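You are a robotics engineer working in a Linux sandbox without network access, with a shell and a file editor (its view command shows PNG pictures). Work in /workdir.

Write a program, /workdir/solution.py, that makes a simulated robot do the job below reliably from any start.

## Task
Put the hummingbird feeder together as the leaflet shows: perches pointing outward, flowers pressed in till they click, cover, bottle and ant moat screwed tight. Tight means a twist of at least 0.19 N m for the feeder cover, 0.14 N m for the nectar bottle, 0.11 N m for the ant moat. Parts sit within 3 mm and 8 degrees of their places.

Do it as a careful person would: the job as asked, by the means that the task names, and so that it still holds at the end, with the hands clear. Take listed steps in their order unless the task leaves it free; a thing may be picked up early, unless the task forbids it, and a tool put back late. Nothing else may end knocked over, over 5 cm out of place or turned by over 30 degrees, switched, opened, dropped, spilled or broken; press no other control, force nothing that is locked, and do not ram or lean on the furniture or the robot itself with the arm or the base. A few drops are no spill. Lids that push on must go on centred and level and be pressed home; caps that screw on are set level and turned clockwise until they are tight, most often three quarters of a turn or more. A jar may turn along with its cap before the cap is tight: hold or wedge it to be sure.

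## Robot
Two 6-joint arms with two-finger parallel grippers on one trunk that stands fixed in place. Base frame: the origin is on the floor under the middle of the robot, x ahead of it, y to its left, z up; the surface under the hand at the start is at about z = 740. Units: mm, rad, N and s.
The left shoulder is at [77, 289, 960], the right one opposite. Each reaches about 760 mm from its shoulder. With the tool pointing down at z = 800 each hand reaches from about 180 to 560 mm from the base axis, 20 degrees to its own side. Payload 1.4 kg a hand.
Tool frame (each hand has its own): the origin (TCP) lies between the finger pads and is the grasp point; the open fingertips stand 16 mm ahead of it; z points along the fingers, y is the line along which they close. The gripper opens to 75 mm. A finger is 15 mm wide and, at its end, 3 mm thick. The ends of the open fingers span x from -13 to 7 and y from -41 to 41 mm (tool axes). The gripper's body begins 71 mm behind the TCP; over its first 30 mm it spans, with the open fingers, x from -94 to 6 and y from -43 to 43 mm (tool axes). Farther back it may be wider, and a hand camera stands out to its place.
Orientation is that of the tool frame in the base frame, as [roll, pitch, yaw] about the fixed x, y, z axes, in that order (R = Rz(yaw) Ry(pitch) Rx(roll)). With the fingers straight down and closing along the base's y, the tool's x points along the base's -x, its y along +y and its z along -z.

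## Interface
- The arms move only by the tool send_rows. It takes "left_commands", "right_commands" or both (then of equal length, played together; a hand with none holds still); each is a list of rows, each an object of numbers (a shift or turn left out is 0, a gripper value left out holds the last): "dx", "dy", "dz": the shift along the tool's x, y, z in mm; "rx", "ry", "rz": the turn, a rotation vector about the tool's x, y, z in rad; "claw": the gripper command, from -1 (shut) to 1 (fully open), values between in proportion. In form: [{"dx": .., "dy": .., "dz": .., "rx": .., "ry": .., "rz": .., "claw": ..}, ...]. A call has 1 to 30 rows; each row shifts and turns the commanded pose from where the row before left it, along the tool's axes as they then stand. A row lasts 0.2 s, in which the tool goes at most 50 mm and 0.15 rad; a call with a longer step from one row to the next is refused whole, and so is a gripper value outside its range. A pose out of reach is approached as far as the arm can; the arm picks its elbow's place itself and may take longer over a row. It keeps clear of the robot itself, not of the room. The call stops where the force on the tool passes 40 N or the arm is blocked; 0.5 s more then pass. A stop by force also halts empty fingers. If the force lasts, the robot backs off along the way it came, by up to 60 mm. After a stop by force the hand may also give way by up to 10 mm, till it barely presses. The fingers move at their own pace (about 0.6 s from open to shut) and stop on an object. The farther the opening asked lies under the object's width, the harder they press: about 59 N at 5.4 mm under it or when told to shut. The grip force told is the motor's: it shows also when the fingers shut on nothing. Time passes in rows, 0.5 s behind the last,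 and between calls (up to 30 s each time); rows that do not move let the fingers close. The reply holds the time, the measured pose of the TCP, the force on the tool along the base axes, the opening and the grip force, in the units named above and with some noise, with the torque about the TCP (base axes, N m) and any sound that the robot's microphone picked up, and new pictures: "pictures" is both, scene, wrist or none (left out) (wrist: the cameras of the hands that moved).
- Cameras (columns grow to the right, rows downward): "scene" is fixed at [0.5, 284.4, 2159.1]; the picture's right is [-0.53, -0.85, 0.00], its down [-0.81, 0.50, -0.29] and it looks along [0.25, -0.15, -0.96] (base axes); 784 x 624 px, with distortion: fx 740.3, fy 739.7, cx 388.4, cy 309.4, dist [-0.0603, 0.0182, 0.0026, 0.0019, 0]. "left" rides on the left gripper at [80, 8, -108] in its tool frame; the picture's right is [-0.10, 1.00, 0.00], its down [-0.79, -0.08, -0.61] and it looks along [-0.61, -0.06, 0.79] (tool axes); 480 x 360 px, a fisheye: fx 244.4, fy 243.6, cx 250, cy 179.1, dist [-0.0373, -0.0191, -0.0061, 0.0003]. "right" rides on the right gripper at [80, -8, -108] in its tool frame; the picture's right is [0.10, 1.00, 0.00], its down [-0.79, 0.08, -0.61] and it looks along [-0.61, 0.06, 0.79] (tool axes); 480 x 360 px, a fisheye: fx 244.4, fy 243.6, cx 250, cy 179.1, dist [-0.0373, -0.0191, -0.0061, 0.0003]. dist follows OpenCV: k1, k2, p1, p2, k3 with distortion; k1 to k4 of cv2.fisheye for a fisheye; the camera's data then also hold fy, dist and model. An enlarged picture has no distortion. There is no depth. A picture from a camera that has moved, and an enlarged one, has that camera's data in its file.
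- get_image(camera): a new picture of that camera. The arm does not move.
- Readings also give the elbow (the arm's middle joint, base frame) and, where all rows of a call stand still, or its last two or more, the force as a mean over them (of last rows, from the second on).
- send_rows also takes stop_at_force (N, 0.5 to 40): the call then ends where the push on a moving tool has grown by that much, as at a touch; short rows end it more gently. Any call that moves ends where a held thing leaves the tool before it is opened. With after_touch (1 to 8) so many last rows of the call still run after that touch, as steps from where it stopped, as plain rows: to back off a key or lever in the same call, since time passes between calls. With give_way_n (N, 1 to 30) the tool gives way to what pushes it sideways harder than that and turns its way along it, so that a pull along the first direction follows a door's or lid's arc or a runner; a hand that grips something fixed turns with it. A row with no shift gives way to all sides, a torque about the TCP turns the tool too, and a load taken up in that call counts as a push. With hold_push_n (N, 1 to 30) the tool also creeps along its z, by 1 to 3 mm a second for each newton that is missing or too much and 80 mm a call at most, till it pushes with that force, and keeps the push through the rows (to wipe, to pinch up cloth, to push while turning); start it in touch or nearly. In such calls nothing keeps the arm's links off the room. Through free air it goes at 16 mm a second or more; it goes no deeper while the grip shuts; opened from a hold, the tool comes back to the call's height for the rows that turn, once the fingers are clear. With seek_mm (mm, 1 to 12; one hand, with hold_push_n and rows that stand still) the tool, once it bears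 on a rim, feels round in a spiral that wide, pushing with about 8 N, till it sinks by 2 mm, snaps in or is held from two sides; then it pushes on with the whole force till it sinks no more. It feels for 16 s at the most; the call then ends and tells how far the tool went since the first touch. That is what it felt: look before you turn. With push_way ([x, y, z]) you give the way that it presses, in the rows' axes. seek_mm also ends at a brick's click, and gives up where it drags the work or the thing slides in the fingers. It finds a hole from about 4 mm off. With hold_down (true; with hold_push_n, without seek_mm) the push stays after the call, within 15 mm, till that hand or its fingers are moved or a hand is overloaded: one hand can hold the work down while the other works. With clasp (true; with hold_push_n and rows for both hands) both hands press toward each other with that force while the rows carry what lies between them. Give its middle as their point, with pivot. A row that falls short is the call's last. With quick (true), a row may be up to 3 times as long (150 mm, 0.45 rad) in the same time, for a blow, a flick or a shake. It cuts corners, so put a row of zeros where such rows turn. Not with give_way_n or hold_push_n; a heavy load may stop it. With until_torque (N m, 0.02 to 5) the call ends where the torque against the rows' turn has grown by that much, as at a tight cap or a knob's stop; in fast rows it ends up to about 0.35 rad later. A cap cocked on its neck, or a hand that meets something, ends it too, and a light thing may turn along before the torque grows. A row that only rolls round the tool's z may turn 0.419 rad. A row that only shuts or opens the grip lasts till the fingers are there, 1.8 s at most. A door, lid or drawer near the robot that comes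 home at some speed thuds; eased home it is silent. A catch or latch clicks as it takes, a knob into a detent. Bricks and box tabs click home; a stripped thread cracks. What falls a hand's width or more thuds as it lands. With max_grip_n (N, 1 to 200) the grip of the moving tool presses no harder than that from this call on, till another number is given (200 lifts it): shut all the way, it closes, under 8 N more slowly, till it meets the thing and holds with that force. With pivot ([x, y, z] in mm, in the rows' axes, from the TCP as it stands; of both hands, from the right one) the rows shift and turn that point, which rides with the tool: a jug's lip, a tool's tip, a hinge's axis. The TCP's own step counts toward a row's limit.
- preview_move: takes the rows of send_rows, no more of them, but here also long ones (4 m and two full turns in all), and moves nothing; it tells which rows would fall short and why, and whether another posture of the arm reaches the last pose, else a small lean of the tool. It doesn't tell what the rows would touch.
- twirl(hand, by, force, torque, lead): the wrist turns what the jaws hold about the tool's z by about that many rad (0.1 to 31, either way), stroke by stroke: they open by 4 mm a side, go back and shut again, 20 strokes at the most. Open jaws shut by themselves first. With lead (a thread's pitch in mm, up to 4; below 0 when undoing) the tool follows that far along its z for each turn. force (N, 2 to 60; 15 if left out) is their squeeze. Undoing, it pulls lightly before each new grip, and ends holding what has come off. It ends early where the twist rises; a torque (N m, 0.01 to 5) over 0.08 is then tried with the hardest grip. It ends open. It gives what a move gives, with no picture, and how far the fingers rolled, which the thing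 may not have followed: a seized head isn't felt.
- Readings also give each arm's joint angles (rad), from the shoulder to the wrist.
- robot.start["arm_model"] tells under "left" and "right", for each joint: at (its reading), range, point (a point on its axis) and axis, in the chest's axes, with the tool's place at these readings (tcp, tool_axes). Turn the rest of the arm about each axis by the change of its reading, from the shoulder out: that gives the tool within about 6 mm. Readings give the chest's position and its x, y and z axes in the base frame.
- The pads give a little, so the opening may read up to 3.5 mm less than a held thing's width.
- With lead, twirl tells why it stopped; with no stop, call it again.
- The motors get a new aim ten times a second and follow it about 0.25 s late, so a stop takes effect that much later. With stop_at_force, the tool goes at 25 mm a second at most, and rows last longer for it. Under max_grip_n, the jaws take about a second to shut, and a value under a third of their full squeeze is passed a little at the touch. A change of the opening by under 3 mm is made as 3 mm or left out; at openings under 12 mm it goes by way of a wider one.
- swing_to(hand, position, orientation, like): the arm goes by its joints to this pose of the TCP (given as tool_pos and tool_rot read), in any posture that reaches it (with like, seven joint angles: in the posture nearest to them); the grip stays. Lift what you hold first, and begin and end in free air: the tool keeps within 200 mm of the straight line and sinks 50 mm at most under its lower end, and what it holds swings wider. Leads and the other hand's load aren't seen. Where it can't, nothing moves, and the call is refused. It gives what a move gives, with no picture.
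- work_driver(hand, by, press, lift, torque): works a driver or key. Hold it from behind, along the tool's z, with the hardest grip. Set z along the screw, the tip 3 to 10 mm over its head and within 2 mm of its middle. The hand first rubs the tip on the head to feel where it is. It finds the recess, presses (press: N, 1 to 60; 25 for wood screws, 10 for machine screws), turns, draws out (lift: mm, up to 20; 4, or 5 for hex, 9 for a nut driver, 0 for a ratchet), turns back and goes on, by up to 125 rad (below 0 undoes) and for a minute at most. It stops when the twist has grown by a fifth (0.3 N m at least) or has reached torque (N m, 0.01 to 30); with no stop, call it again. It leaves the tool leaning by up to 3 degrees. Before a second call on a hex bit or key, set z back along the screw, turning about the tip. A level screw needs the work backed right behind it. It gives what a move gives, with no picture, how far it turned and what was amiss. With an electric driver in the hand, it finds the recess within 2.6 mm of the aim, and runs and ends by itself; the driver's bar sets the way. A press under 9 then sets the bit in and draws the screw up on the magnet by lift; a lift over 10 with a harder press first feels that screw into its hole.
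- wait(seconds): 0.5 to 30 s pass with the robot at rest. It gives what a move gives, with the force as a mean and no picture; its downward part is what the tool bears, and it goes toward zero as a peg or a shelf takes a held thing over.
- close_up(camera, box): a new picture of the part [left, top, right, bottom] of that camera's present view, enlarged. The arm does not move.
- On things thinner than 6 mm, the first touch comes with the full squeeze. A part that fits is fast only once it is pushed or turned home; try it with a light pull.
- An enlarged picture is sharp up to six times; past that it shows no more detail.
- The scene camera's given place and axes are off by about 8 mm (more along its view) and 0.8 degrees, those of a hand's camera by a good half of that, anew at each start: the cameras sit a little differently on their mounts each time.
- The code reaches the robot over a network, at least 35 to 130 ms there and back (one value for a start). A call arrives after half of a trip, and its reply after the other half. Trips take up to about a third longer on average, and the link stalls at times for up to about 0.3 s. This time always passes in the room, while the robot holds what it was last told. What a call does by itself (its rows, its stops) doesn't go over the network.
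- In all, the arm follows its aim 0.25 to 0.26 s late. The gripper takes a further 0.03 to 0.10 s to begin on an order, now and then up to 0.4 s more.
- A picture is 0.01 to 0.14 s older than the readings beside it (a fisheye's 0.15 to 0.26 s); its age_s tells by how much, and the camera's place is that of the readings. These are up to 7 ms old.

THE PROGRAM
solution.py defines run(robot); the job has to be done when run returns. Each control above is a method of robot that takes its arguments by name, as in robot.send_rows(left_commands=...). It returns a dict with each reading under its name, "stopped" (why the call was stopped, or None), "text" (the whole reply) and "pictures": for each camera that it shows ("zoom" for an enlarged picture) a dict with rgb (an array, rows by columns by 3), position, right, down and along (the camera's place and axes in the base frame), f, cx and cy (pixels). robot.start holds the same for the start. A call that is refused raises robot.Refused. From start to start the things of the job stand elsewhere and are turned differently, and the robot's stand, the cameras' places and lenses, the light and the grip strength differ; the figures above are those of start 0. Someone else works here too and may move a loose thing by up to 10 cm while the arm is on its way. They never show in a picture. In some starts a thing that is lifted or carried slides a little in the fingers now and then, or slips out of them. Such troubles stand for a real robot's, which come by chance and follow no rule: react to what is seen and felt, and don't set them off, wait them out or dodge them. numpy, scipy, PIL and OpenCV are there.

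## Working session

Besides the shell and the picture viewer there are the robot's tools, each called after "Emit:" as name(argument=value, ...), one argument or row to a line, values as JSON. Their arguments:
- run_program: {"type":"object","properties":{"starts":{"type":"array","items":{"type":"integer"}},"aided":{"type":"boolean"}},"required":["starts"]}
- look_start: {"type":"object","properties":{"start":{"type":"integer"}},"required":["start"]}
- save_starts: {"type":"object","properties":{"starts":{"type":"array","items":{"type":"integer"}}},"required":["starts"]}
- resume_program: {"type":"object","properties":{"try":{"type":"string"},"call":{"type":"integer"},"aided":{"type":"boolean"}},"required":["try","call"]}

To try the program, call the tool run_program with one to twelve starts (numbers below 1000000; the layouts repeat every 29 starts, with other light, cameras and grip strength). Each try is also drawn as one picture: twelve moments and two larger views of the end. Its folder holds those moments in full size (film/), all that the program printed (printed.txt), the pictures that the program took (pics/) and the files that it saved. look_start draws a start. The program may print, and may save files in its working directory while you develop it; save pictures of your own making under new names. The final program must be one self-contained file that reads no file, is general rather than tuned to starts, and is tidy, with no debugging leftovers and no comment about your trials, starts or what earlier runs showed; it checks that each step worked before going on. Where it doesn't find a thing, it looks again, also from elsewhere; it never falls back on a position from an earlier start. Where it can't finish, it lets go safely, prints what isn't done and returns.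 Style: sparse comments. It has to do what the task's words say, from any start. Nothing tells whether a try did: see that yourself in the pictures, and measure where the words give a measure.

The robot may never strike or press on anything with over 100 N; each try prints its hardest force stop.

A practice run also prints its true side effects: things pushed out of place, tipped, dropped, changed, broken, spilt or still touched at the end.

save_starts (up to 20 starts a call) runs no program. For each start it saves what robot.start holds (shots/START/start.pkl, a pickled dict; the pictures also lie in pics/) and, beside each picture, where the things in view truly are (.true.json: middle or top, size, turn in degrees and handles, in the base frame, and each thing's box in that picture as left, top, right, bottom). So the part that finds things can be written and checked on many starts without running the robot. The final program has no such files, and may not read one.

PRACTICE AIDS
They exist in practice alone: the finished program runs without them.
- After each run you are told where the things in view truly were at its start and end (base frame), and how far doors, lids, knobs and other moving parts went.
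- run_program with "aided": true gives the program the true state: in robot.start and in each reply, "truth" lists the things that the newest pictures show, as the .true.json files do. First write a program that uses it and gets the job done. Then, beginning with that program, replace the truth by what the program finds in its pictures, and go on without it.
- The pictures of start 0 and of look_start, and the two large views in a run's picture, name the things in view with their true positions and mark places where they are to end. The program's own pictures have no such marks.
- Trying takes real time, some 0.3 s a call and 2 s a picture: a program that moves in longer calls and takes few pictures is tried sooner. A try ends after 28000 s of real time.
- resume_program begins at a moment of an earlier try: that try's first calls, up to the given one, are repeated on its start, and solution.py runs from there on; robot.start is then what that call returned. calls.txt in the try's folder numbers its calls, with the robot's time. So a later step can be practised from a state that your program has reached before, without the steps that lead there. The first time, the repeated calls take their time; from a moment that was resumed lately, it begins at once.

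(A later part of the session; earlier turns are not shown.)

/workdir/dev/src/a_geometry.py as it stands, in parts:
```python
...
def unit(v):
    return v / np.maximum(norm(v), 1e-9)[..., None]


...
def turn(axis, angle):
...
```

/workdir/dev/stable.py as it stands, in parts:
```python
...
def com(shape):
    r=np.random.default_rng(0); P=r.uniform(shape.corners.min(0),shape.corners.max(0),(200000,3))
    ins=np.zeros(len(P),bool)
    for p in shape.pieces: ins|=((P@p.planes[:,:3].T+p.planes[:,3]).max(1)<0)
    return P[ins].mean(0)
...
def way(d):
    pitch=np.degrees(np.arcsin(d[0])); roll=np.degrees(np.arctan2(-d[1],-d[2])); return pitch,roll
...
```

```bash
cd /workdir/dev; cat src/i_feeder.py
```

```text
# ---------------------------------------------------------------- assembly

# Heights of a part on the one that takes it: at the first touch, at rest, and home.
HEIGHTS = {COVER: (27.4, 24.8, 20.65), PERCH: (LUG_TOP + PEG, LUG_TOP, LUG_TOP),
           FLOWER: (COVER_FACE + STEM, COVER_FACE, COVER_FACE),
           BOTTLE: (SOCKET_TOP, 20.7, 12.3), MOAT: (173.4, 166.8, 162.6)}
PLACES = {PERCH: [turn(Z, angle) @ shift(LUG_RADIUS) for angle in FIFTHS],
          FLOWER: [turn(Z, angle) @ shift(PORT_RADIUS) for angle in FIFTHS]}
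SEARCH = [np.eye(4)] * 4 + [shift(*moved(turn(Z, 137 * i), (radius, 0, 0)))
                            for i, radius in enumerate(np.linspace(0.9, 1.7, 5))]
# The push while screwing: under it, the feeder turns on the table only at a twist well over tight.
PUSH = {COVER: 20, BOTTLE: 15, MOAT: 12}
TURN_GRIP = {COVER: (33, 36.8, 55), BOTTLE: (123, 55.4, 75), MOAT: (30.5, 44.2, 64)}


class Builder(Handler):
    def parent(self, thing):
        room = self.room
        return {COVER: room.basin, PERCH: room.basin, FLOWER: room.cover, BOTTLE: room.cover,
                MOAT: room.bottle}[thing.shape]

    def need(self, *things):
        strayed, self.strayed = self.strayed, []
        self.search([*things, *strayed])
        self.search(things, lenience=0.12)
        for thing in things:
            if not thing.known:
                raise Unfinished(f'a {thing.shape.name} was not found')

    def loose(self):
        room = self.room
        return [thing for thing in room.known(room.basin, room.board, room.block) if thing.parent is None]

    def apart(self, things, places):
        """How far things lie outside the room that the feeder needs at some places."""
        gaps = [cKDTree(moved(thing.pose(), thing.shape.surface)[:, :2]).query(places)[0] - feeder_radius(thing)
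                for thing in things if thing.known]
        return np.min([*gaps, np.full(places.shape[:-1], 99.0)], 0)

    def cramped(self):
        """Whether the perches would strike the block if the feeder turned."""
        return self.apart([self.room.block], self.room.basin.pose()[:2, 3]) < -4

    def site(self):
        """Where to build: one hand must get straight above the tall feeder, and the other must reach its side."""
        room = self.room
        places, _, inside = self.planner.free_places()
        here = room.basin.pose()[:2, 3]
        stay = norm(places - here).argmin()
        places[stay] = here
        ways = self.planner.way(places)
        free = self.apart([room.board, room.block], ways)
        cost = 0.08 * np.clip(35 - free[-1], 0, None) + 0.1 * np.clip(65 - inside, 0, None) + 1.5
        cost[(free[-1] < 0) | (free.min(0) < -12) | (inside < 28)] += 100
        cost[stay] -= 1.5
        if room.parts(room.basin):
            cost += np.minimum(norm(places - here), 1.5) + 0.02 * norm(places - here)
        for thing in self.loose():
            toll = 25.0 if thing in self.troubled and thing.failures > 3 else 3.0 if thing is room.bottle else 1.0
            cost += toll * (self.apart([thing], ways).min(0) < 0)
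        totals = []
        for arm in room.arms:
            offsets = places - arm.shoulder[:2, 3]
            tools = turn(Z, np.degrees(np.arctan2(offsets[:, 1], offsets[:, 0])) + [[0], [50]]) @ turn(Y, 174)
            tools[..., :2, 3], tools[..., 2, 3] = places, [[TABLE + 40], [TABLE + 235]]
            spare = arm.solve(tools)[1].min(0)
            across = norm(places - room.other(arm).shoulder[:2, 3])
            totals.append(cost + 15 / np.maximum(spare, 0.5) + 0.025 * np.clip(across - 450, 0, None)
                          + 100 * (across > 660))
        return places[np.min(totals, 0).argmin()]

    def settle(self):
        """Sees that the basin stands on a good site with room around it."""
        room, basin, planner = self.room, self.room.basin, self.planner

        def in_the_way():
            return [thing for thing in self.loose() if self.apart([thing], planner.way(planner.reserved)).min() < -8]

        self.need(basin)
        if (planner.reserved is None or norm(basin.pose()[:2, 3] - planner.reserved) > 25 or self.cramped()
                or any(thing in self.troubled and thing.failures > 3 for thing in in_the_way())):
            planner.reserved = self.site()
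            print('site', planner.reserved, basin.pose()[:2, 3])  # DEV
        place = planner.reserved
        for thing in in_the_way():
            self.empty_hands()
            self.carry(thing)
        if norm(basin.pose()[:2, 3] - place) > (5 if self.cramped() else 25) or basin.parent:
            self.empty_hands(basin)
            if room.parts(basin):
                self.slide(place)
            else:
                self.carry(basin, [(shift(*place, TABLE) @ turn(Z, yaw), 0) for yaw in range(0, 72, 12)])

    def slide(self, place):
        """Moves the half-built feeder over the table."""
        room, basin = self.room, self.room.basin
        handle = room.bottle if room.bottle.parent is room.cover else room.cover
        arm, grip, tool = self.planner.drag(handle, shift(*(place - basin.pose()[:2, 3])))
        if self.grasp(arm, handle, grip, tool):
            start, goal = arm.pose(), shift(*(place - basin.pose()[:2, 3])) @ arm.pose()
            arm.line(goal, 5.0)
            arm.approach(goal, goal, 3.0, 1)
            arm.grip(grip.opening)
            room.lay(basin, shift(*(arm.pose() - start)[:2, 3]) @ basin.pose(), 4, 8)
            arm.line(arm.pose() @ shift(z=-45))
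            self.refind(arm)

    def refind(self, arm):
        """Finds the feeder anew, however it has turned."""
        room, basin = self.room, self.room.basin
        match = room.recognise(room.zoom(arm.camera, basin.corners(), 22), basin, basin.middle())
        print('   refind', self.robot.n, np.round(room.last, 2))  # DEV
        if not match:
            self.lose(basin)
            raise Setback('the feeder is not where it was')
        room.adopt(arm.camera, basin, match)

    def over(self, thing, seat):
        return inverse(self.parent(thing).pose() @ seat) @ thing.pose()

    def height(self, arm, seat):
        """Of the held part over its seat, allowing for how the arm bends."""
        return self.over(arm.load, seat)[2, 3] + 0.1 * max(arm.lift() - 2, 0)

    def see_seat(self, arm, seat, eyes):
        """Looks at the held part and its seat with the cameras of some arms: whether the seat shows."""
        room, thing = self.room, arm.load
        base = room.bottle if thing is room.moat else room.basin
        around = (self.parent(thing).pose() @ seat)[None, :3, 3], 55 if thing.shape in PLACES else 80
        verdicts = []
        for eye in eyes:
            verdicts.append(room.look(eye, base, *around * (base is room.basin)))
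            if eye is not arm:
                room.look(eye, thing)
        if base is room.bottle and True not in verdicts:
            verdicts = [room.look(eye, room.basin) for eye in eyes]
        if False in verdicts and True not in verdicts:
            self.lose(room.basin)
            raise Setback('the feeder is not where it was')
        return True in verdicts

    def watch(self, arm, seat):
        """Has the other hand look at the held part and its seat from two sides, and stay; gives the arms that see."""
        room, thing, helper = self.room, arm.load, self.room.other(arm)
        outlines = [(45, HEIGHTS[thing.shape][1] - 15), (12, HEIGHTS[thing.shape][0] + 20)]
        points, eyes = moved(self.parent(thing).pose() @ seat, lathe(outlines, 6)), [arm]
        seen = [self.sight(arm, thing)]
        for _ in self.views(2, helper, points, (230, 290, 350, 410), thing, self.parent(thing),
                            leans=range(0, 76, 15), yaws=range(-90, 91, 30), rolls=(-80, -40, 0, 40, 80)):
            eyes = [arm, helper]
            room.look(helper, room.bottle if thing is room.moat else room.basin)
            seen.append(room.look(helper, thing))
        if helper in eyes:
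            self.planner.shun()
        return eyes, any(seen)

    def line_up(self, arm, seat, height, eyes):
        """Brings the held part to a height over its seat, looking after each move."""
        room, thing, start, sightings = self.room, arm.load, arm.pose(), []

        def aim():
            sightings.append(self.see_seat(arm, seat, eyes))
            print('      over', self.robot.n, untwist(inverse(shift(z=height)) @ self.over(thing, seat)))  # DEV
            pose = self.parent(thing).pose() @ seat @ shift(z=height)
            spin = 0 if thing.shape is PERCH else untwist(inverse(pose) @ start @ thing.local)[5]
            return pose @ turn(Z, spin) @ inverse(thing.local)

        self.sight(arm, thing)
        goal = aim()
        outward = (goal[:3, 3] - room.basin.pose()[:3, 3]) * (1, 1, 0) * 0.04 * (thing.shape is PERCH)
        if not alike(goal, arm.pose(), 40) or arm.approach(goal, shift(z=13) @ goal, 0.5, 9, aim, outward) > 4.5:
            raise Setback(f'the {thing.shape.name} could not be lined up')
        if not any(sightings) and not room.track(room.zoom(room.scene, room.basin.corners(), 20), room.basin):
            self.lose(room.basin)
            raise Setback('the feeder does not show')

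    def allowance(self, arm, seat, aimed, eyes):
        """Where to aim after a miss: against the drift on the way down and a lone camera's error of distance."""
        thing = arm.load
        self.sight(arm, thing)
        self.see_seat(arm, seat, eyes)
        place, drift = self.over(thing, seat)[:3, 3], self.over(thing, aimed)[:3, 3] * (1, 1, 0)
        ray = unit(place - (inverse(self.parent(thing).pose() @ seat) @ arm.camera.pose())[:3, 3])
        print('   misjudged', self.robot.n, place - (0, 0, HEIGHTS[thing.shape][0]), drift, ray)  # DEV
        distance = np.clip((place[2] - HEIGHTS[thing.shape][0]) / min(ray[2], -0.5), -4, 4) * (len(eyes) == 1)
        return distance * ray - 0.5 * np.clip(drift, -2.5, 2.5)

    def vacant(self, shape):
        taken = [part.local[:2, 3] for part in self.room.parts(self.room.basin) if part.shape is shape]
        return [place for place in PLACES.get(shape, [np.eye(4)]) if all(norm(place[:2, 3] - at) > 10 for at in taken)]

    def seats(self, thing):
        return [(self.parent(thing).pose() @ place @ shift(z=HEIGHTS[thing.shape][1]), 0)
                for place in self.vacant(thing.shape)]

    def set_in(self, thing):
        """Takes a part to a free place on the feeder and lowers it till it rests there."""
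        touch, rest, _ = HEIGHTS[thing.shape]
        arm, tool = self.fetch(thing, self.seats(thing))
        seat = inverse(self.parent(thing).pose()) @ tool @ thing.local @ shift(z=-rest)
        self.planner.tried = arm, tool
        self.park(self.room.other(arm))
        self.room.travel(arm, shift(z=touch - rest + 18) @ tool)
        errors, eyes = [], [arm]
        watched = (0, 1, 3, 6) if thing.shape in (BOTTLE, MOAT) else (0, 3, 6) if thing.failures > 2 else (2, 5)
        for count, aside in enumerate(SEARCH):
            if count in watched:
                errors, (eyes, seen) = [], self.watch(arm, seat)
                self.planner.tried = arm, tool
                if not seen and thing.failures < 4:
                    self.park(self.room.other(arm))
                    self.empty_hands()
                    raise Setback(f'the {thing.shape.name} does not show in the hand')
            aimed = seat @ shift(*np.mean(errors[-3:] or [(0, 0, 0)], 0)) @ aside
            self.line_up(arm, aimed, touch + 4, eyes)
            if self.lower(arm, aimed):
                self.park(self.room.other(arm))
                return arm, aimed
            if abs(self.height(arm, aimed) - touch) < 3.5:
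                errors.append(self.allowance(arm, seat, aimed, eyes))
            arm.go(arm.straight(shift(z=touch + 12 - self.height(arm, aimed)) @ arm.pose()))
        raise Setback(f'the {thing.shape.name} did not go in')

    def lower(self, arm, seat):
        """Lowers the held part in two steps: whether it has gone into its seat."""
        touch, rest, _ = HEIGHTS[arm.load.shape]
        arm.sounds = ''
        for goal, limit in ((touch - 5.5, touch - 2.6), (rest - 1.5, (touch + rest) / 2)):
            arm.go(arm.straight(shift(z=min(0, goal - self.height(arm, seat))) @ arm.pose(), 2.0))
            print('   down', self.robot.n, self.height(arm, seat).round(1), round(max(limit, rest + 1.3), 1), arm.reply[arm.side + '_wrist_force'], arm.sounds)  # DEV
            if self.height(arm, seat) > max(limit, rest + 1.3) and not arm.sounds:
                arm.push(3, 4)
                print('   nudged', self.robot.n, self.height(arm, seat).round(1), arm.sounds)  # DEV
                if self.height(arm, seat) > max(limit, rest + 1.3) and not arm.sounds:
                    return False
            if arm.sounds:
                break
        return True

    def let_go(self, arm, height):
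        """Leaves the held part on the seat that it is nearest to."""
        thing = arm.load
        arm.push(1)
        self.release(arm)
        parent, pose = self.parent(thing), self.over(thing, np.eye(4))
        seat = min(PLACES.get(thing.shape, [np.eye(4)]), key=lambda place: gap(place, pose)[0])
        rotation = seat if thing.shape is PERCH else levelled(pose)
        thing.hang(parent, parent.pose() @ frame(rotation[:3, :3], seat[:3, 3]) @ shift(z=height),
                   variance(0.5, 0.5, 1, 1, 1, 3))

    def insert(self, thing):
        """Puts in a perch, or a flower, which has to click."""
        arm, seat = self.set_in(thing)
        home = HEIGHTS[thing.shape][2]
        for force in (12, 20, 30, 30) if thing.shape is FLOWER else (8,):
            if not arm.sounds:
                arm.push(force)
        height = self.height(arm, seat)
        print('   pushed', self.robot.n, (height - home).round(1), arm.sounds)  # DEV
        if height > home + (2 if thing.shape is FLOWER else 5) and not arm.sounds:
            raise Setback(f'the {thing.shape.name} did not go home')
        self.let_go(arm, home)
        arm.line(arm.pose() @ shift(z=-40))
        if not self.check(arm, thing):
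            raise Setback(f'the {thing.shape.name} does not sit right')

    def check(self, arm, thing):
        """Counts a perch or flower as fitted if it is seen to sit where it belongs."""
        self.sight(arm, self.room.basin)
        seen, parent = self.sight(arm, thing), self.parent(thing)
        homes = [place @ shift(z=HEIGHTS[thing.shape][2]) for place in PLACES[thing.shape]]
        pose = self.over(thing, np.eye(4))
        home = min(homes, key=lambda home: gap(home, pose)[0])
        distance, angle = gap(home, pose)[0], gap(home, pose)[1] if thing.shape is PERCH else tilt(pose)
        print('   check', thing.shape.name, seen, untwist(inverse(home) @ pose))  # DEV
        if distance > 2.8 or angle > 8 or not seen:
            thing.hang(None, thing.pose(), variance(2, 2, 2, 4, 4, 4))
            return False
        thing.hang(parent, thing.pose(), variance(0.5, 0.5, 1, 1, 1, 3))
        thing.fitted = True
        return True

    def inspect(self, thing):
        """Looks at a perch or flower that seems to be in its place, though it was not seen to go there."""
        self.empty_hands()
        arm = self.nearest_arm(thing.middle())
        views = self.views(2, arm, thing.middle()[None], (190, 240, 300), thing)
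        return any(self.check(arm, thing) for _ in views) or self.check(arm, thing)

    def arc(self, arm, thing, lean):
        """The longest run of free tool poses, clockwise round a part, relative to its foot."""
        height, _, opening = TURN_GRIP[thing.shape]
        ring = turn(Z, -np.arange(0, 360, 7.5)) @ shift(z=height) @ turn(Y, 180 - lean) @ shift(x=1.5)
        tools, obstacles = shift(*thing.pose()[:3, 3]) @ ring, self.room.obstacles(arm, thing, parked=True)
        spare = np.minimum(arm.solve(tools)[1], arm.solve(shift(z=13) @ tools)[1])
        free = [room > 3 and self.room.clearance(arm, tool, opening, obstacles) > 2 for room, tool in zip(spare, tools)]
        stretches = itertools.groupby(range(2 * len(ring)), lambda i: free[i % len(ring)])
        runs = [list(stretch) for good, stretch in stretches if good]
        return ring[np.array(max(runs, key=len, default=[]), int)[:30] % len(ring)]

    def circling(self, thing, ring):
        """The poses of a ring where the part now stands."""
        height = np.array([0, 0, TURN_GRIP[thing.shape][0]])
        return shift(*(moved(thing.pose(), height) - height)) @ ring

    def hover(self, thing):
        """Brings the hand that can turn a part farthest over it: that arm and its ring."""
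        arcs = []
        for lean in (0, 12, 24):
            if all(len(ring) < 22 for _, ring in arcs):
                arcs += [(arm, self.arc(arm, thing, lean)) for arm in self.room.arms]
        arm, ring = max(arcs, key=lambda pair: len(pair[1]))
        if len(ring) < 9:
            self.planner.reserved = None
            raise Setback(f'no hand could turn the {thing.shape.name}')
        self.empty_hands()
        self.park(self.room.other(arm))
        start = self.circling(thing, ring)[0]
        above = self.room.raised(arm, start, 64 if thing.shape is BOTTLE else 34)
        self.room.travel(arm, above, TURN_GRIP[thing.shape][2])
        self.sight(arm, self.room.basin)
        goal = self.room.raised(arm, self.circling(thing, ring)[0], 17)
        if gap(goal, start)[0] > 45:
            raise Setback('the feeder was moved')
        if thing.shape is BOTTLE:
            self.room.travel(arm, self.room.raised(arm, self.circling(thing, ring)[0], 34))
        arm.approach(goal, shift(z=10) @ goal, tries=1)
        return arm, ring

    def stroke(self, arm, thing, ring, angle, push, **limit):
        """Turns a part clockwise while pressing on it: whether the torque ended that, and how far the hand went."""
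        room, grip = self.room, Grip(None, *TURN_GRIP[thing.shape][1:], 0, 'main')

        def progress():
            return int(np.argmin([gap(arm.pose(), tool)[1] for tool in ring]))

        if progress():
            arm.go(shift(z=5) @ self.circling(thing, ring)[progress()::-1])
        self.sight(arm, room.basin)
        if thing is not room.cover:
            room.look(arm, thing)
        path = self.circling(thing, ring)[:int(round(angle / 7.5)) + 1]
        if gap(path[0], arm.pose())[0] > 30:
            raise Setback('the feeder was moved')
        arm.approach(path[0], shift(z=12) @ path[0], 1.0, 3)
        self.close_on(arm, thing, grip)
        held = inverse(arm.pose()) @ thing.pose()
        arm.push(push, 4)
        stopped = arm.follow(arm.pose() @ inverse(path[0]) @ path[1:], rest=0,
                             hold_push_n=push, push_way=arm.down(), **limit)
        torque = arm.reply[arm.side + '_moment'][2]  # DEV
        arm.push(1, 4)
        pose = arm.pose() @ held
        arm.grip(grip.opening)
        if thing.fitted:
            room.basin.local = room.basin.local @ turn(Z, -7.5 * progress())
        self.refind(arm)
        if not thing.fitted:
            pose, parent = inverse(thing.parent.pose()) @ pose, thing.parent
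            height = max(pose[2, 3], HEIGHTS[thing.shape][2])
            thing.hang(parent, parent.pose() @ frame(levelled(pose)[:3, :3], (0, 0, height)),
                       variance(0.4, 0.4, 1.5, 0.5, 0.5, 5))
        print('   stroke', self.robot.n, progress() * 7.5, bool(stopped), 'Mz', torque, 'height', thing.local[2, 3].round(1), room.basin.pose()[:2, 3], arm.sounds)  # DEV
        return bool(stopped), 7.5 * progress()

    def screw(self, thing):
        """Turns a part till the whole feeder, pressed on to the table, turns along."""
        room, push = self.room, PUSH[thing.shape]
        arm, ring = self.hover(thing)
        testing = False
        for _ in range(24):
            if thing is not room.cover and self.cramped() and thing.failures < 4:
                raise Setback('the feeder has come too near the block')
            before = room.basin.pose()
            if testing:
                stopped, _ = self.stroke(arm, thing, ring, 30, push)
            else:
                stopped, _ = self.stroke(arm, thing, ring, 360, push, until_torque=push / 70)
            slip = (10 - untwist(inverse(before) @ room.basin.pose())[5]) % 72 - 10
            print('   slip', slip.round(1))  # DEV
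            if testing and slip > 9:
                break
            testing = stopped or slip > 8
        else:
            raise Setback(f'the {thing.shape.name} does not get tight')
        if thing is room.cover:
            room.turned(room.zoom(arm.camera, thing.corners(), 8), thing)
        else:
            room.look(arm, thing)
        print('   tight', self.robot.n, untwist(thing.local))  # DEV
        if thing.local[2, 3] > HEIGHTS[thing.shape][2] + 2.8 and thing.failures < 5:
            self.stroke(arm, thing, ring[::-1], 360, push)
            raise Setback(f'the {thing.shape.name} jammed before it was home')
        thing.fitted = True

    def present(self, thing):
        """Turns the feeder if that brings a vacant place for a part into much easier reach."""
        room, basin = self.room, self.room.basin
        stand, costs = basin.local, {}
        for angle in (0, 35, 70, 110, 150, 190, 240, 290, 330):
            toll = 4.5 * bool(angle) + angle / 150
            if min(costs.values(), default=np.inf) > toll + 2 * REGRIP:
                basin.local = stand @ turn(Z, -angle)
                costs[angle] = toll + self.planner.cheapest(thing, self.seats(thing))[0]
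        basin.local, angle = stand, min(costs, key=costs.get)
        print('   present', angle, np.round(list(costs.values()), 1))  # DEV
        if angle:
            arm, ring = self.hover(room.cover)
            for _ in range(4):
                if angle > 12:
                    angle -= self.stroke(arm, room.cover, ring, angle, 4)[1]

    def fit(self):
        """Fits the next part, going on from wherever an earlier attempt ended."""
        room, waiting = self.room, self.unfitted()
        thing = min((part for part in waiting if part.shape is waiting[0].shape),
                    key=lambda part: (not part.parent, part.failures + 1.5 * (not part.known),
                                      norm(part.middle() - room.basin.middle())))
        thing.failures += 1
        self.need(room.basin, thing)
        placed = thing.parent is self.parent(thing)
        if thing.shape in PLACES:
            placed = placed or any(gap(seat, thing.pose())[0] < 8 for seat, _ in self.seats(thing))
            if not room.holder(thing) and placed and self.inspect(thing):
                return
        self.settle()
        if thing.parent is not self.parent(thing):
            self.empty_hands(thing)
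            if thing.shape in PLACES:
                if not room.holder(thing):
                    self.present(thing)
                return self.insert(thing)
            arm, seat = self.set_in(thing)
            arm.push(8)
            self.let_go(arm, self.height(arm, seat))
            arm.line(arm.pose() @ shift(z=-12 if tilt(arm.pose()) > 165 else -45))
        self.screw(thing)

    def review(self):
        """Looks the feeder over from both sides, and closely at any perch or flower that seems to be missing."""
        room, basin = self.room, self.room.basin
        self.need(basin)
        verdicts = {part: [] for part in room.parts(basin) if part.shape in PLACES}
        for arm in room.arms:
            for _ in self.views(1, arm, moved(basin.pose(), [(0, 0, 85)]), (300, 370), *room.parts(basin)):
                self.refind(arm)
                picture = room.zoom(arm.camera, basin.corners(), 35)
                for part in verdicts:
                    verdicts[part].append(room.track(picture, part) or room.look(arm, part))
                self.park(arm)
        print('   review', [(part.shape.name, seen, untwist(part.local)[2:5].round(1)) for part, seen in verdicts.items()])  # DEV
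        for part, seen in verdicts.items():
            if False in seen and True not in seen:
                self.examine(part)

    def unfitted(self):
        return [thing for shape in HEIGHTS for thing in self.room.things if thing.shape is shape and not thing.fitted]

    def build(self):
        self.attempt(self.survey)
        ck.save(self)  # DEV
        self.assemble()

    def assemble(self):
        for _ in range(3):
            while self.unfitted():
                self.attempt(self.fit)
                ck.save(self)  # DEV
            self.attempt(self.review)
            if not self.unfitted():
                return self.attempt(self.park, *self.room.arms)
        raise Unfinished('parts keep coming off')


def run(robot):
    builder = Builder(robot)
    try:
        builder.build()
        print('The feeder is put together.')
    except Exception as error:
        if not isinstance(error, Unfinished): raise  # DEV
        builder.give_up()
        left = ', '.join(thing.shape.name for thing in builder.unfitted())
        print(f'Not finished: {error}. Not fitted: {left or "nothing"}.')
```

```bash
cd /workdir/dev; cat src/a_geometry.py src/e_arm.py; cat build.py ed.py exp.py; sed -n 1,162p src/b_shapes.py | grep -n -A22 "^PERCH\|^def perch\|^FLOWER\|^MOAT" | head -90
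```

```text
"""Assembles the hummingbird feeder: cover, perches, flowers, bottle, ant moat.

Lengths are in mm and angles in degrees; poses are 4 x 4 matrices.
"""
import contextlib
import copy
import functools
import itertools
import ck  # DEV

import cv2
import numpy as np
from scipy.spatial import ConvexHull, cKDTree
from scipy.spatial.transform import Rotation

TABLE = 740.0
SIDE = {'left': 1.0, 'right': -1.0}
X, Y, Z = range(3)
FIFTHS = np.arange(5) * 72.0


class Setback(Exception):
    """A step went wrong, but may be tried again."""


class NoWay(Setback):
    """No path for an arm was found; it has not moved."""


class Bump(Setback):
    """An arm met something."""


class Unfinished(Exception):
    """The job cannot go on."""


# ---------------------------------------------------------------- geometry

def norm(v):
    return np.linalg.norm(v, axis=-1)


def unit(v):
    return v / np.maximum(norm(v), 1e-9)[..., None]


def frame(rotation=np.eye(3), place=(0, 0, 0)):
    pose = np.eye(4)
    pose[:3, :3], pose[:3, 3] = rotation, place
    return pose


def shift(x=0.0, y=0.0, z=0.0):
    return frame(place=(x, y, z))


def turn(axis, angle):
    angle = np.radians(angle)
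    pose = np.tile(np.eye(4), np.shape(angle) + (1, 1))
    a, b = (axis + 1) % 3, (axis + 2) % 3
    pose[..., a, a] = pose[..., b, b] = np.cos(angle)
    pose[..., b, a] = np.sin(angle)
    pose[..., a, b] = -np.sin(angle)
    return pose


def inverse(pose):
    return np.linalg.inv(pose)


def moved(pose, points):
    return np.asarray(points, float) @ pose[:3, :3].T + pose[:3, 3]


def twist(step):
    return frame(cv2.Rodrigues(np.radians(np.array(step[3:], float)))[0], step[:3])


def untwist(pose):
    return np.r_[pose[:3, 3], np.degrees(Rotation.from_matrix(pose[:3, :3]).as_rotvec())]


def gap(a, b):
    """Distance and angle between two poses."""
    step = untwist(inverse(a) @ b)
    return norm(step[:3]), norm(step[3:])


def alike(a, b, distance=12, angle=14):
    return all(np.less(gap(a, b), (distance, angle)))


def adjoint(pose):
    rotation = pose[:3, :3]
    lever = np.radians(np.cross(pose[:3, 3], rotation.T).T)
    return np.block([[rotation, lever], [np.zeros((3, 3)), rotation]])


def tilt(pose):
    return np.degrees(np.arccos(np.clip(pose[..., 2, 2], -1, 1)))


def levelled(pose):
    """The pose with its z axis set upright by the least turn."""
    axis = unit(np.cross(pose[:3, 2], (0, 0, 1.0)))
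    return frame(twist(np.r_[0, 0, 0, axis * tilt(pose)])[:3, :3] @ pose[:3, :3], pose[:3, 3])


def pointing_down(place, yaw=0.0, lean=0.0, roll=0.0):
    """Tool pose with the fingers down, leaning by lean towards the heading yaw."""
    return shift(*place) @ turn(Z, yaw) @ turn(Y, 180 - lean) @ turn(Z, roll)


# -------------------------------------------------------------- kinematics

JOINTS = ((Z, (0, 0, 0)), (Y, (20, 0, 0)), (Y, (0, 0, 264)),
          (Y, (-60, 0, 245)), (X, (0, 0, 74)), (Z, (0, 0, 35.3)))
FLANGE = shift(44, 0, 131)
LOWEST = np.array([-148.0, -28, 17, -88, -88, -118])
HIGHEST = np.array([148.0, 118, 175, 88, 88, 118])
MASSES = ((1, 1.2, (0, 0, 132)), (2, 1.0, (-50, 0, 125)), (3, 0.45, (0, 0, 60)),
          (4, 0.4, (0, 0, 20)), (5, 0.75, (5, 0, 40)))


def links(angles):
    """Frames of the six joints and the tool, in the shoulder's frame."""
    pose, frames = np.eye(4), []
    for (axis, offset), angle in zip(JOINTS, np.moveaxis(angles, -1, 0)):
        pose = pose @ shift(*offset) @ turn(axis, angle)
        frames.append(pose)
    return frames + [pose @ FLANGE]


def joint_angles(pose):
    """Angles that reach tool poses in the shoulder's frame, and the stretch to spare."""
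    wrist = pose[..., :3, 3] - 44 * pose[..., :3, 0] - 166.3 * pose[..., :3, 2]
    swing = np.degrees(np.arctan2(wrist[..., 1], wrist[..., 0]))
    hand = turn(Z, -swing) @ pose
    pitch = np.arctan2(hand[..., 0, 2], hand[..., 2, 2]) % (2 * np.pi)
    out = norm(wrist[..., :2]) - 20 - 74 * np.sin(pitch)
    up = wrist[..., 2] - 74 * np.cos(pitch)
    upper, fore = 264.0, np.hypot(60, 245)
    bend = np.arccos(np.clip((out ** 2 + up ** 2 - upper ** 2 - fore ** 2) / (2 * upper * fore), -1, 1))
    lift = np.arctan2(out, up) - np.arctan2(fore * np.sin(bend), upper + fore * np.cos(bend))
    elbow = bend + np.arctan2(60, 245)
    rest = np.degrees([lift, elbow, pitch - lift - elbow, -np.arcsin(np.clip(hand[..., 1, 2], -1, 1)),
                       np.arctan2(hand[..., 1, 0], hand[..., 1, 1])])
    return np.stack([swing, *rest], -1), upper + fore - np.hypot(out, up)


def limits(errors):
    """Least and greatest true joint angles: both they and their readings have to stay in range."""
    return np.array([LOWEST + np.maximum(errors, 0), HIGHEST + np.minimum(errors, 0)])


def weight_torques(angles):
    frames, torques = links(angles), np.zeros(6)
    for link, mass, middle in MASSES:
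        place = moved(frames[link], middle)
        for j in range(link + 1):
            axis, lever = frames[j][:3, JOINTS[j][0]], place - frames[j][:3, 3]
            torques[j] += (axis[1] * lever[0] - axis[0] * lever[1]) * mass * 0.00981
    return torques
# -------------------------------------------------------------------- arms

WOBBLE = variance(0.6, 0.6, 0.6, 0.12, 0.12, 0.12)
RUN_UP = np.array([0.95, 0.8, 0.9, 1.5, 1.0, 2.0])
ROW_KEYS = ('dx', 'dy', 'dz', 'rx', 'ry', 'rz')


class Arm:
    """One arm. Goals are true poses; the readings and commands are off from them."""

    def __init__(self, robot, side, estimate):
        self.robot, self.side, self.estimate = robot, side, estimate
        self.shoulder = shift(60, 300 * SIDE[side], 960)
        self.base = Node(estimate, None, self.shoulder, variance(5, 4, 5, 0.4, 0.7, 0.3))
        self.joints = Joints(estimate, self.base)
        self.flange = Node(estimate, self.joints, np.eye(4), variance(1.5, 1, 1.5, 0.3, 0.3, 0.3))
        self.hand = Node(estimate, self.flange, np.eye(4), WOBBLE)
        data = robot.start['pictures'][side]
        self.camera = Camera(estimate, side, data, self.hand, MOUNT[side], np.zeros((6, 6)))
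        self.camera.arm = self
        self.reading = self.load = self.hold = None
        self.sounds = ''
        self.take(robot.start)

    def take(self, reply):
        self.reply, self.opening = reply, reply[self.side + '_gripper_width']
        self.sounds += ''.join(line for line in reply['text'].splitlines() if line.startswith('heard'))
        rotation = Rotation.from_euler('xyz', reply[self.side + '_tool_rot']).as_matrix()
        reading = frame(rotation, reply[self.side + '_tool_pos'])
        if self.reading is not None:
            distance, angle = gap(self.reading, reading)
            keep = np.exp(-distance / 400 - angle / 60 - 0.15)
            self.hand.local = twist(untwist(self.hand.local) * keep)
            self.estimate.loosen(self.hand, WOBBLE * (1 - keep ** 2), keep)
        self.reading = reading
        self.joints.note(joint_angles(inverse(self.shoulder) @ reading)[0])

    def pose(self):
        return self.hand.pose()

    def solve(self, poses):
        """True joint angles for true tool poses, and the degrees to spare at the tightest limit."""
        angles, stretch = joint_angles(inverse(self.base.local) @ poses @ inverse(self.flange.local @ self.hand.local))
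        low, high = limits(self.joints.errors[:6])
        return angles, np.minimum(np.minimum(angles - low, high - angles).min(-1), stretch * 0.55)

    def true_pose(self, angles):
        return self.base.local @ links(angles)[-1] @ self.flange.local @ self.hand.local

    def to_reading(self, pose):
        angles = self.solve(pose)[0]
        return self.shoulder @ links(angles - self.joints.error(angles - self.joints.error(angles)))[-1]

    def send(self, steps, opening=None, **options):
        rows = [dict(zip(ROW_KEYS, map(float, [*step[:3], *np.radians(step[3:])]))) for step in steps]
        if opening is not None:
            rows[max(0, len(rows) - 4)]['claw'] = float(np.clip(opening / 37.5 - 1, -1, 1))
        for first in range(0, len(rows), 30):
            self.take(self.robot.send_rows(**{self.side + '_commands': rows[first:first + 30]}, **options))
            if self.reply['stopped']:
                return self.reply['stopped']
            if 'short by' in self.reply['text'] and not options:
                return 'out of reach'

    def follow(self, path, opening=None, rest=3, **options):
        self.joints.swing(self.solve(np.array([self.pose(), *path]))[0][:, 0])
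        readings = [self.reading] + [self.to_reading(pose) for pose in path]
        steps = [untwist(inverse(a) @ b) for a, b in zip(readings, readings[1:])]
        return self.send(steps + [np.zeros(6)] * rest, opening, **options)

    def straight(self, goal, pace=15.0):
        start = self.pose()
        step = untwist(inverse(start) @ goal)
        count = int(max(norm(step[:3]) / pace, norm(step[3:]) / 5)) + 1
        return [start @ twist(step * (i + 1) / count) for i in range(count)]

    def line(self, goal, pace=15.0, **options):
        return self.follow(self.straight(goal, pace), **options)

    def go(self, path, opening=None, **options):
        stopped = self.follow(path, opening, **options)
        if stopped:
            raise (Bump if self.reply['stopped'] else Setback)(f'the {self.side} arm was stopped: {stopped}')

    def approach(self, goal, start, within=0.8, tries=4, aim=None, aside=(0, 0, 0)):
        """Comes to a pose from start and tells by how much it missed; aim looks and renews the goal.

        Friction leaves the same error after the same run-up, so another run makes up for it.
        Each joint runs up the way it would from start, though the run may begin aside from there.
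        """
        first, end = goal, self.solve(goal)[0]
        lead, draws = self.solve(start)[0] - end, np.random.default_rng(0).uniform(-1, 1, (3000, 6))
        leads = np.maximum(abs(lead) * (1 + draws / 2), RUN_UP * (1 + 2 * draws ** 4))
        leads *= np.sign(np.where(abs(lead) < RUN_UP / 8, draws, lead))
        strays = norm(self.true_pose(end + leads)[:, :3, 3] - start[:3, 3] - aside)
        lead = leads[(strays + 0.5 * norm(leads - lead)).argmin()]
        bounds, miss = limits(self.joints.error(end)) + [[0.3], [-0.3]], np.zeros(6)
        for count in range(tries):
            end, spare = self.solve(goal @ twist(miss * (0.1 if count < 3 and norm(miss[:3]) > 2 else 0.5)))
            if spare < 0.3:
                raise Setback(f'the {self.side} arm cannot reach so far')
            run = list(self.true_pose(np.clip(end + np.outer([1, 1, 0.7, 0.4, 0.15, 0], lead), *bounds)))
            self.go(self.straight(run[0]) + run[1:], rest=2)
            if self.lift() > 14:
                raise Bump(f'the {self.side} hand met something')
            goal = aim() if aim else goal
            miss = untwist(inverse(goal) @ self.pose())
            off = norm(goal[:3, :3] @ miss[:3] * (1, 1, 0.5))
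            if off < within * (1 + 0.15 * count) and norm(miss[3:]) < 1.5 or not alike(first, goal):
                break
        return max(norm(miss[:3]), norm(miss[3:]) / 2)

    def lift(self):
        """The upward force on the tool."""
        return self.reply[self.side + '_wrist_force'][2]

    def down(self):
        """The way to command, in the tool's axes, that truly leads down."""
        way = (inverse(self.reading) @ self.to_reading(shift(z=-10) @ self.pose()))[:3, 3]
        return [float(v) for v in unit(way)]

    def push(self, force, rows=6, **options):
        return self.send([np.zeros(6)] * rows, hold_push_n=force, push_way=self.down(), **options)

    def grip(self, opening, force=200):
        self.send([np.zeros(6)], opening, max_grip_n=force)

    def holds(self):
        return abs(self.opening - self.hold.width) < 4.5

    def body(self, angles=None):
        """Centres of 45 mm balls that fill the arm from the elbow to the wrist."""
        frames = self.joints.frames if angles is None else links(angles)
        spine = np.array([frames[1][:3, 3], frames[2][:3, 3], moved(frames[2], (-60, 0, 60)),
                          frames[3][:3, 3], frames[4][:3, 3]])
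        return moved(self.base.local, np.linspace(spine[:-1], spine[1:], 6)[1:].reshape(-1, 3))
import glob,sys
src='\n\n'.join(open(f).read() for f in sorted(glob.glob('/workdir/dev/src/*.py')))
open('/workdir/dev/lib.py','w').write(src)
final=''.join(l for l in src.splitlines(True) if not l.rstrip().endswith('# DEV'))
open('/workdir/dev/final.py','w').write(final)
if 'final' in sys.argv: open('/workdir/solution.py','w').write(final)
if 'stub' in sys.argv: open('/workdir/solution.py','w').write(open('/workdir/dev/stub.py').read())
def sub(p,*pairs):
    p='/workdir/dev/src/'+p+'.py'; s=open(p).read()
    for a,b in pairs:
        assert s.count(a)==1,(p,a,s.count(a))
        s=s.replace(a,b)
    open(p,'w').write(s)
def cut(p,a,b,new):
    p='/workdir/dev/src/'+p+'.py'; s=open(p).read(); i=s.index(a); j=s.index(b,i) if b else len(s)
    open(p,'w').write(s[:i]+new+s[j:])
from dv import *
from rec import *
import time, ck, contextlib, traceback, importlib
def show(room):
    for t in room.things: print(t.shape.name,t.known,t.middle().round(1),tilt(t.pose()).round(1),'foot',round(t.corners()[:,2].min(),1))
    for arm in room.arms: print(arm.joints.errors, untwist(arm.flange.local), untwist(inverse(arm.shoulder)@arm.base.local))
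def run(robot):
    robot=Rec(robot); t0=time.process_time(); msg=''
    import cur
    with open('log.txt','w',buffering=1) as f, contextlib.redirect_stdout(f):
        try: msg=cur.main(robot)
        except Capped: msg='CAPPED'; print('Not finished: capped')
        except Exception: msg=traceback.format_exc()[-900:]; print(msg)
    print('cpu',round(time.process_time()-t0),'calls',robot.n,msg)
def extra(r):
    return ' | '.join(l for l in r['text'].split('\n') if not l.startswith(('time_s','left_','right_','chest','left joints','right joints')))
def say(job,arm,tag=''):
    r=arm.reply; s=arm.side
    print(tag,job.robot.n,'t',r['time_s'],'tcp',arm.pose()[:3,3].round(2),'roll',round(arm.joints.read[5]),'F',r[s+'_wrist_force'],'M',r[s+'_moment'],'w',arm.opening,r['stopped'] or '',extra(r))
def yaw(p): return round(np.degrees(np.arctan2(p[1,0],p[0,0])),1)
def start(robot,run,n):
    import glob
    job=ck.restore(robot,folder(run)+f'/ck_{n}.pkl'); job.__class__=Builder; return job,job.room
def spin(arm,axis,angle,step=7.5,rest=0,**o):
    n=int(np.ceil(abs(angle)/step)); t=arm.pose()
    return arm.follow([axis@turn(Z,-a)@inverse(axis)@t for a in np.linspace(0,angle,n+1)[1:]],rest=rest,**o)
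def tq(arm):
    r=arm.reply; s=arm.side
    return 'roll %d Mz %.2f F %s z %.1f %s%s'%(arm.joints.read[5],r[s+'_moment'][2],r[s+'_wrist_force'],arm.pose()[2,3],r['stopped'] or '',extra(r))
def see(job,arm,things=None):
    room=job.room; basin,cover=room.basin,room.cover
    basin.hang(None,basin.pose(),variance(3,3,.2,.05,.05,10)); cover.hang(None,cover.pose(),variance(3,3,2,1,1,20))
    for t in (cover,basin):
        pic=room.zoom(arm.camera,t.corners(),10); best=None
        for a in range(-36,36,9):
            m=Match(t.shape,pic,inverse(arm.camera.pose())@t.pose()@turn(Z,a),variance(3,3,2,1,1,6),room.around(arm.camera,t),14)
            if best is None or m.merit>best.merit: best=m
        t.local=t.local@turn(Z,untwist(inverse(t.pose())@arm.camera.pose()@best.pose)[5]); room.accept(arm.camera,t,best)
    print('  see',job.robot.n,'basin',basin.pose()[:3,3].round(1),round(yaw(basin.pose())%72,1),'rel',untwist(inverse(basin.pose())@cover.pose()).round(1)[:5],round((yaw(cover.pose())-yaw(basin.pose()))%72,1))
_track=Room.track; _adopt=Room.adopt; _snap=Room.snap; _look=Room.look
def snap(self,*a,**k):
    p=_snap(self,*a,**k); Room.pic=p; return p
def look(self,arm,thing,*a,**k):
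    r=_look(self,arm,thing,*a,**k); p=Room.pic; im=None
    try:
        for t in [thing]+([self.cover] if thing is self.basin and self.cover.fitted else []):
            im=draw(t.shape,p,inverse(p.camera.pose())@t.pose(),self.around(p.camera,t),im)
        cv2.imwrite(f'ov_{self.robot.n}.jpg',im[...,::-1])
    except Exception as e: print('overlay',e)
    return r
Room.snap=snap; Room.look=look
100:MOAT_RING = [(7.75 * np.cos(a), 0, 56 + 7.75 * np.sin(a)) for a in np.arange(13) * np.pi / 6]
101-
102-BASIN = Shape('basin', 'red',
103-              [lathe([(59.3, 3.2), (59.3, 26.6)], 48)] + fivefold(box((54, 87), (-9.75, 9.75), (0, LUG_TOP))),
104-              fivefold(box((LUG_RADIUS - 4.1, LUG_RADIUS + 4.1), (-5.06, 5.06), [LUG_TOP])), folds=5, spacing=4)
105-COVER = Shape('cover', 'red',
106-              [lathe([(64.2, 0), (64.2, 9.9), (62.2, COVER_FACE)], 48),
107-               lathe([(18.4, COVER_FACE), (18.4, SOCKET_TOP)])],
108-              fivefold(lathe([(4.1, COVER_FACE)], 16, (PORT_RADIUS, 0))) + [lathe([(13.3, SOCKET_TOP)], 24)],
109-              folds=5, spacing=4)
110:PERCH = Shape('perch', 'green',
111-              [bevelled((-6.57, 12.03), (-7.8, 7.8), (0, 13.74), 0.63),
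112-               bevelled((-3.62, 3.62), (-4.81, 4.81), (-PEG, 1), 0.69),
113-               rod((11, 0, 7.88), (35.95, 0, 7.88), 2.68), rod((35.95, -17.63, 7.88), (35.95, 17.63, 7.88), 2.68)],
114-              spacing=2)
115:FLOWER = Shape('flower', 'yellow',
116-               [lathe([(6.82, 0), (6.82, 11.3), (5.55, 12.6)], 20),
117-                lathe([(2.3, -STEM), (3.76, 1.46 - STEM), (3.76, 0)], 16)]
118-               + fivefold(lathe([(6.75, 0), (6.75, 2.2), (6.55, 2.7)], 20) * (1.137, 1, 1) + (6.4, 0, 0)),
119-               [lathe([(1.55, 12.6)], 12)], folds=5, spacing=2)
120-BOTTLE = Shape('bottle', 'red',
121-               [lathe([(2.65, 162.6), (2.65, 172.3), (1.9, 173.4)], 12), lathe([(11.8, 158), (11.8, 162.6)], 20)],
122-               rings=[(27.75, 67.2), (27.75, 95.4), (27.75, 123.4)], folds=72, spacing=5,
123-               pale=[lathe([(13, 0), (13, 23.8)]),
124-                     lathe([(13, 23.8), (23.9, 30.7), (27, 38.6), (27.7, 48.3), (27.7, 146.2), (23.8, 154.3),
125-                            (11, 157.9)])])
126:MOAT = Shape('moat', 'red',
127-             [lathe([(13.8, 0), (13.8, 12)]), lathe([(20.8, 12), (22.1, 14.7), (22.1, 34.8)]),
128-              rod((0, 0, 34.8), (0, 0, 48.3), 2.2)]
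129-             + [rod(a, b, 1.72, 6) for a, b in zip(MOAT_RING, MOAT_RING[1:])], folds=2)
130-BOARD = Shape('board', 'wood', [bevelled((-135, 135), (-65, 65), (0, 20), 1.5)], folds=2, spacing=5, berth=1.0)
131-BLOCK = Shape('block', 'wood', [bevelled((-50, 50), (-45, 45), (0, 30), 1.5)], [lathe([(13.4, 30)], 24)],
132-              folds=2, spacing=5, berth=1.0)
133-
134-# Sections through a finger: z, front x, back x, outer y, inner y.
135-FINGER = ((16, 4.9, -6.8, 2.5, 0), (15, 5.9, -7.8, 2.7, 0), (-10, 5.4, -27.7, 7.5, 0.5), (-28, 6.3, -45.7, 14.2, 2.1),
136-          (-42, 6.1, -68, 20.5, 2), (-50, 7, -92, 24, 0), (-64, 7, -92, 24, 0))
137-MOUNT = {'left': frame(cv2.Rodrigues(np.array([-0.4955, -0.5472, 1.6019]))[0], (79.8, 8, -108.1)),
138-         'right': frame(cv2.Rodrigues(np.array([-0.5334, -0.4834, 1.4164]))[0], (79.8, -8, -108.8))}
139-
140-
141-def fingers(opening, spans=((0, 3), (2, 4), (3, 5), (4, 7)), fullness=0.5):
142-    return [np.array([(x, side * (opening / 2 + y), z) for z, front, back, outer, inner in FINGER[first:last]
143-                      for x, y in ((front, inner), (back, inner), (front, outer),
144-                                   (front - 3 + fullness * (back - front), outer))])
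145-            for side in (1, -1) for first, last in spans]
146-
147-
148-def pad_depth(points):
```

```bash
cd /workdir/dev; nproc; cat > t66.py <<'EOF'
from stable import *
c=com(PERCH); H=PERCH.hull-c
def settle(pitch,roll):
    R=(turn(Y,pitch)@turn(X,roll))[:3,:3]; d=R.T@np.array([0,0,-1.])
    for it in range(1200):
        v=H[(H@d).argmax()]; g=v-d*(v@d); d=unit(d-g*0.002*(1 if it<900 else 0.2))
    p,r=way(d); return f'{p:4.0f},{r:4.0f}'
print('pitch\\roll',*[f'{r:9d}' for r in range(0,181,15)])
for pitch in (-90,-75,-60,-45,-30,-15,0,15,30,45,60,90):
    print(f'{pitch:9d} ',*[settle(pitch,r) for r in range(0,181,15)])
EOF
OMP_NUM_THREADS=1 python t66.py
```

```text
2
pitch\roll         0        15        30        45        60        75        90       105       120       135       150       165       180
      -90   -90,   1  -90,  -1  -90,  -0  -90,  -0  -90,  -0  -90,  -0  -90,  -0  -90,  -0  -90,  -0  -90,  -0  -90,  -0  -90,  -1  -90,   1
      -75   -90,   0  -90, 117  -90,  93  -90,-102  -90,   1  -90,   0  -90,  74  -90,-179  -90,  -0  -90,  93  -90, 117  -90,  84  -90,  -0
      -60   -90,   0  -90,  -1  -90,   1  -90, -61  -14,  90  -14,  90  -14,  90  -15,  90  -14,  90  -90,  -0  -90, 172    0, 180    0, 180
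      -45   -90, 179  -90,   0  -15,  90  -14,  90  -14,  90  -14,  90  -15,  90  -14,  90  -14,  90    0,-180   -0, 180    0,-180    0,-180
      -30    26,  -0  -14,  90  -15,  90  -14,  90  -14,  90  -14,  90  -14,  90  -14,  90  -15,  90    0, 180    0,-180    0, 180    0, 180
      -15    26,   0   26,  -0  -15,  90  -15,  90  -14,  90  -15,  90  -14,  90  -14,  90  -14,  90   -0,-180    0, 180    0,-180   -0,-180
        0    26,  -0   26,  -0  -14,  90  -14,  90  -15,  90  -14,  90  -14,  90  -15,  90  -15,  90    0, 180    0, 180   -0,-180    0,-180
       15    27,  -0   26,  -0   27,  -0  -14,  90  -14,  90  -14,  90  -14,  90  -15,  90    0,-180   -0, 180    0,-180    0,-180    0, 180
       30    26,   0   26,  -0   26,  -0  -14,  90  -14,  90  -14,  90  -14,  90  -15,  90    0,-180    0,-180    0,-180    0,-180    0,-180
       45    27,   0   26,  -0   26,   0   26,  -0  -14,  90  -14,  90  -14,  90  -15,  90    0,-180    0,-180    0, 180    0,-180    0,-180
       60    27,   0   26,  -0   27,   0   26,  -0   26,  -0   26,  -0   26,   0    0,-180    0,-180    0, 180    0,-180    0, 180    0,-180
       90    26,  -0   26,  -0   26,  -0   26,  -0   26,  -0   26,  -0   26,  -0   26,  -0   26,  -0   26,  -0   26,   0   26,   0   26,   0
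```

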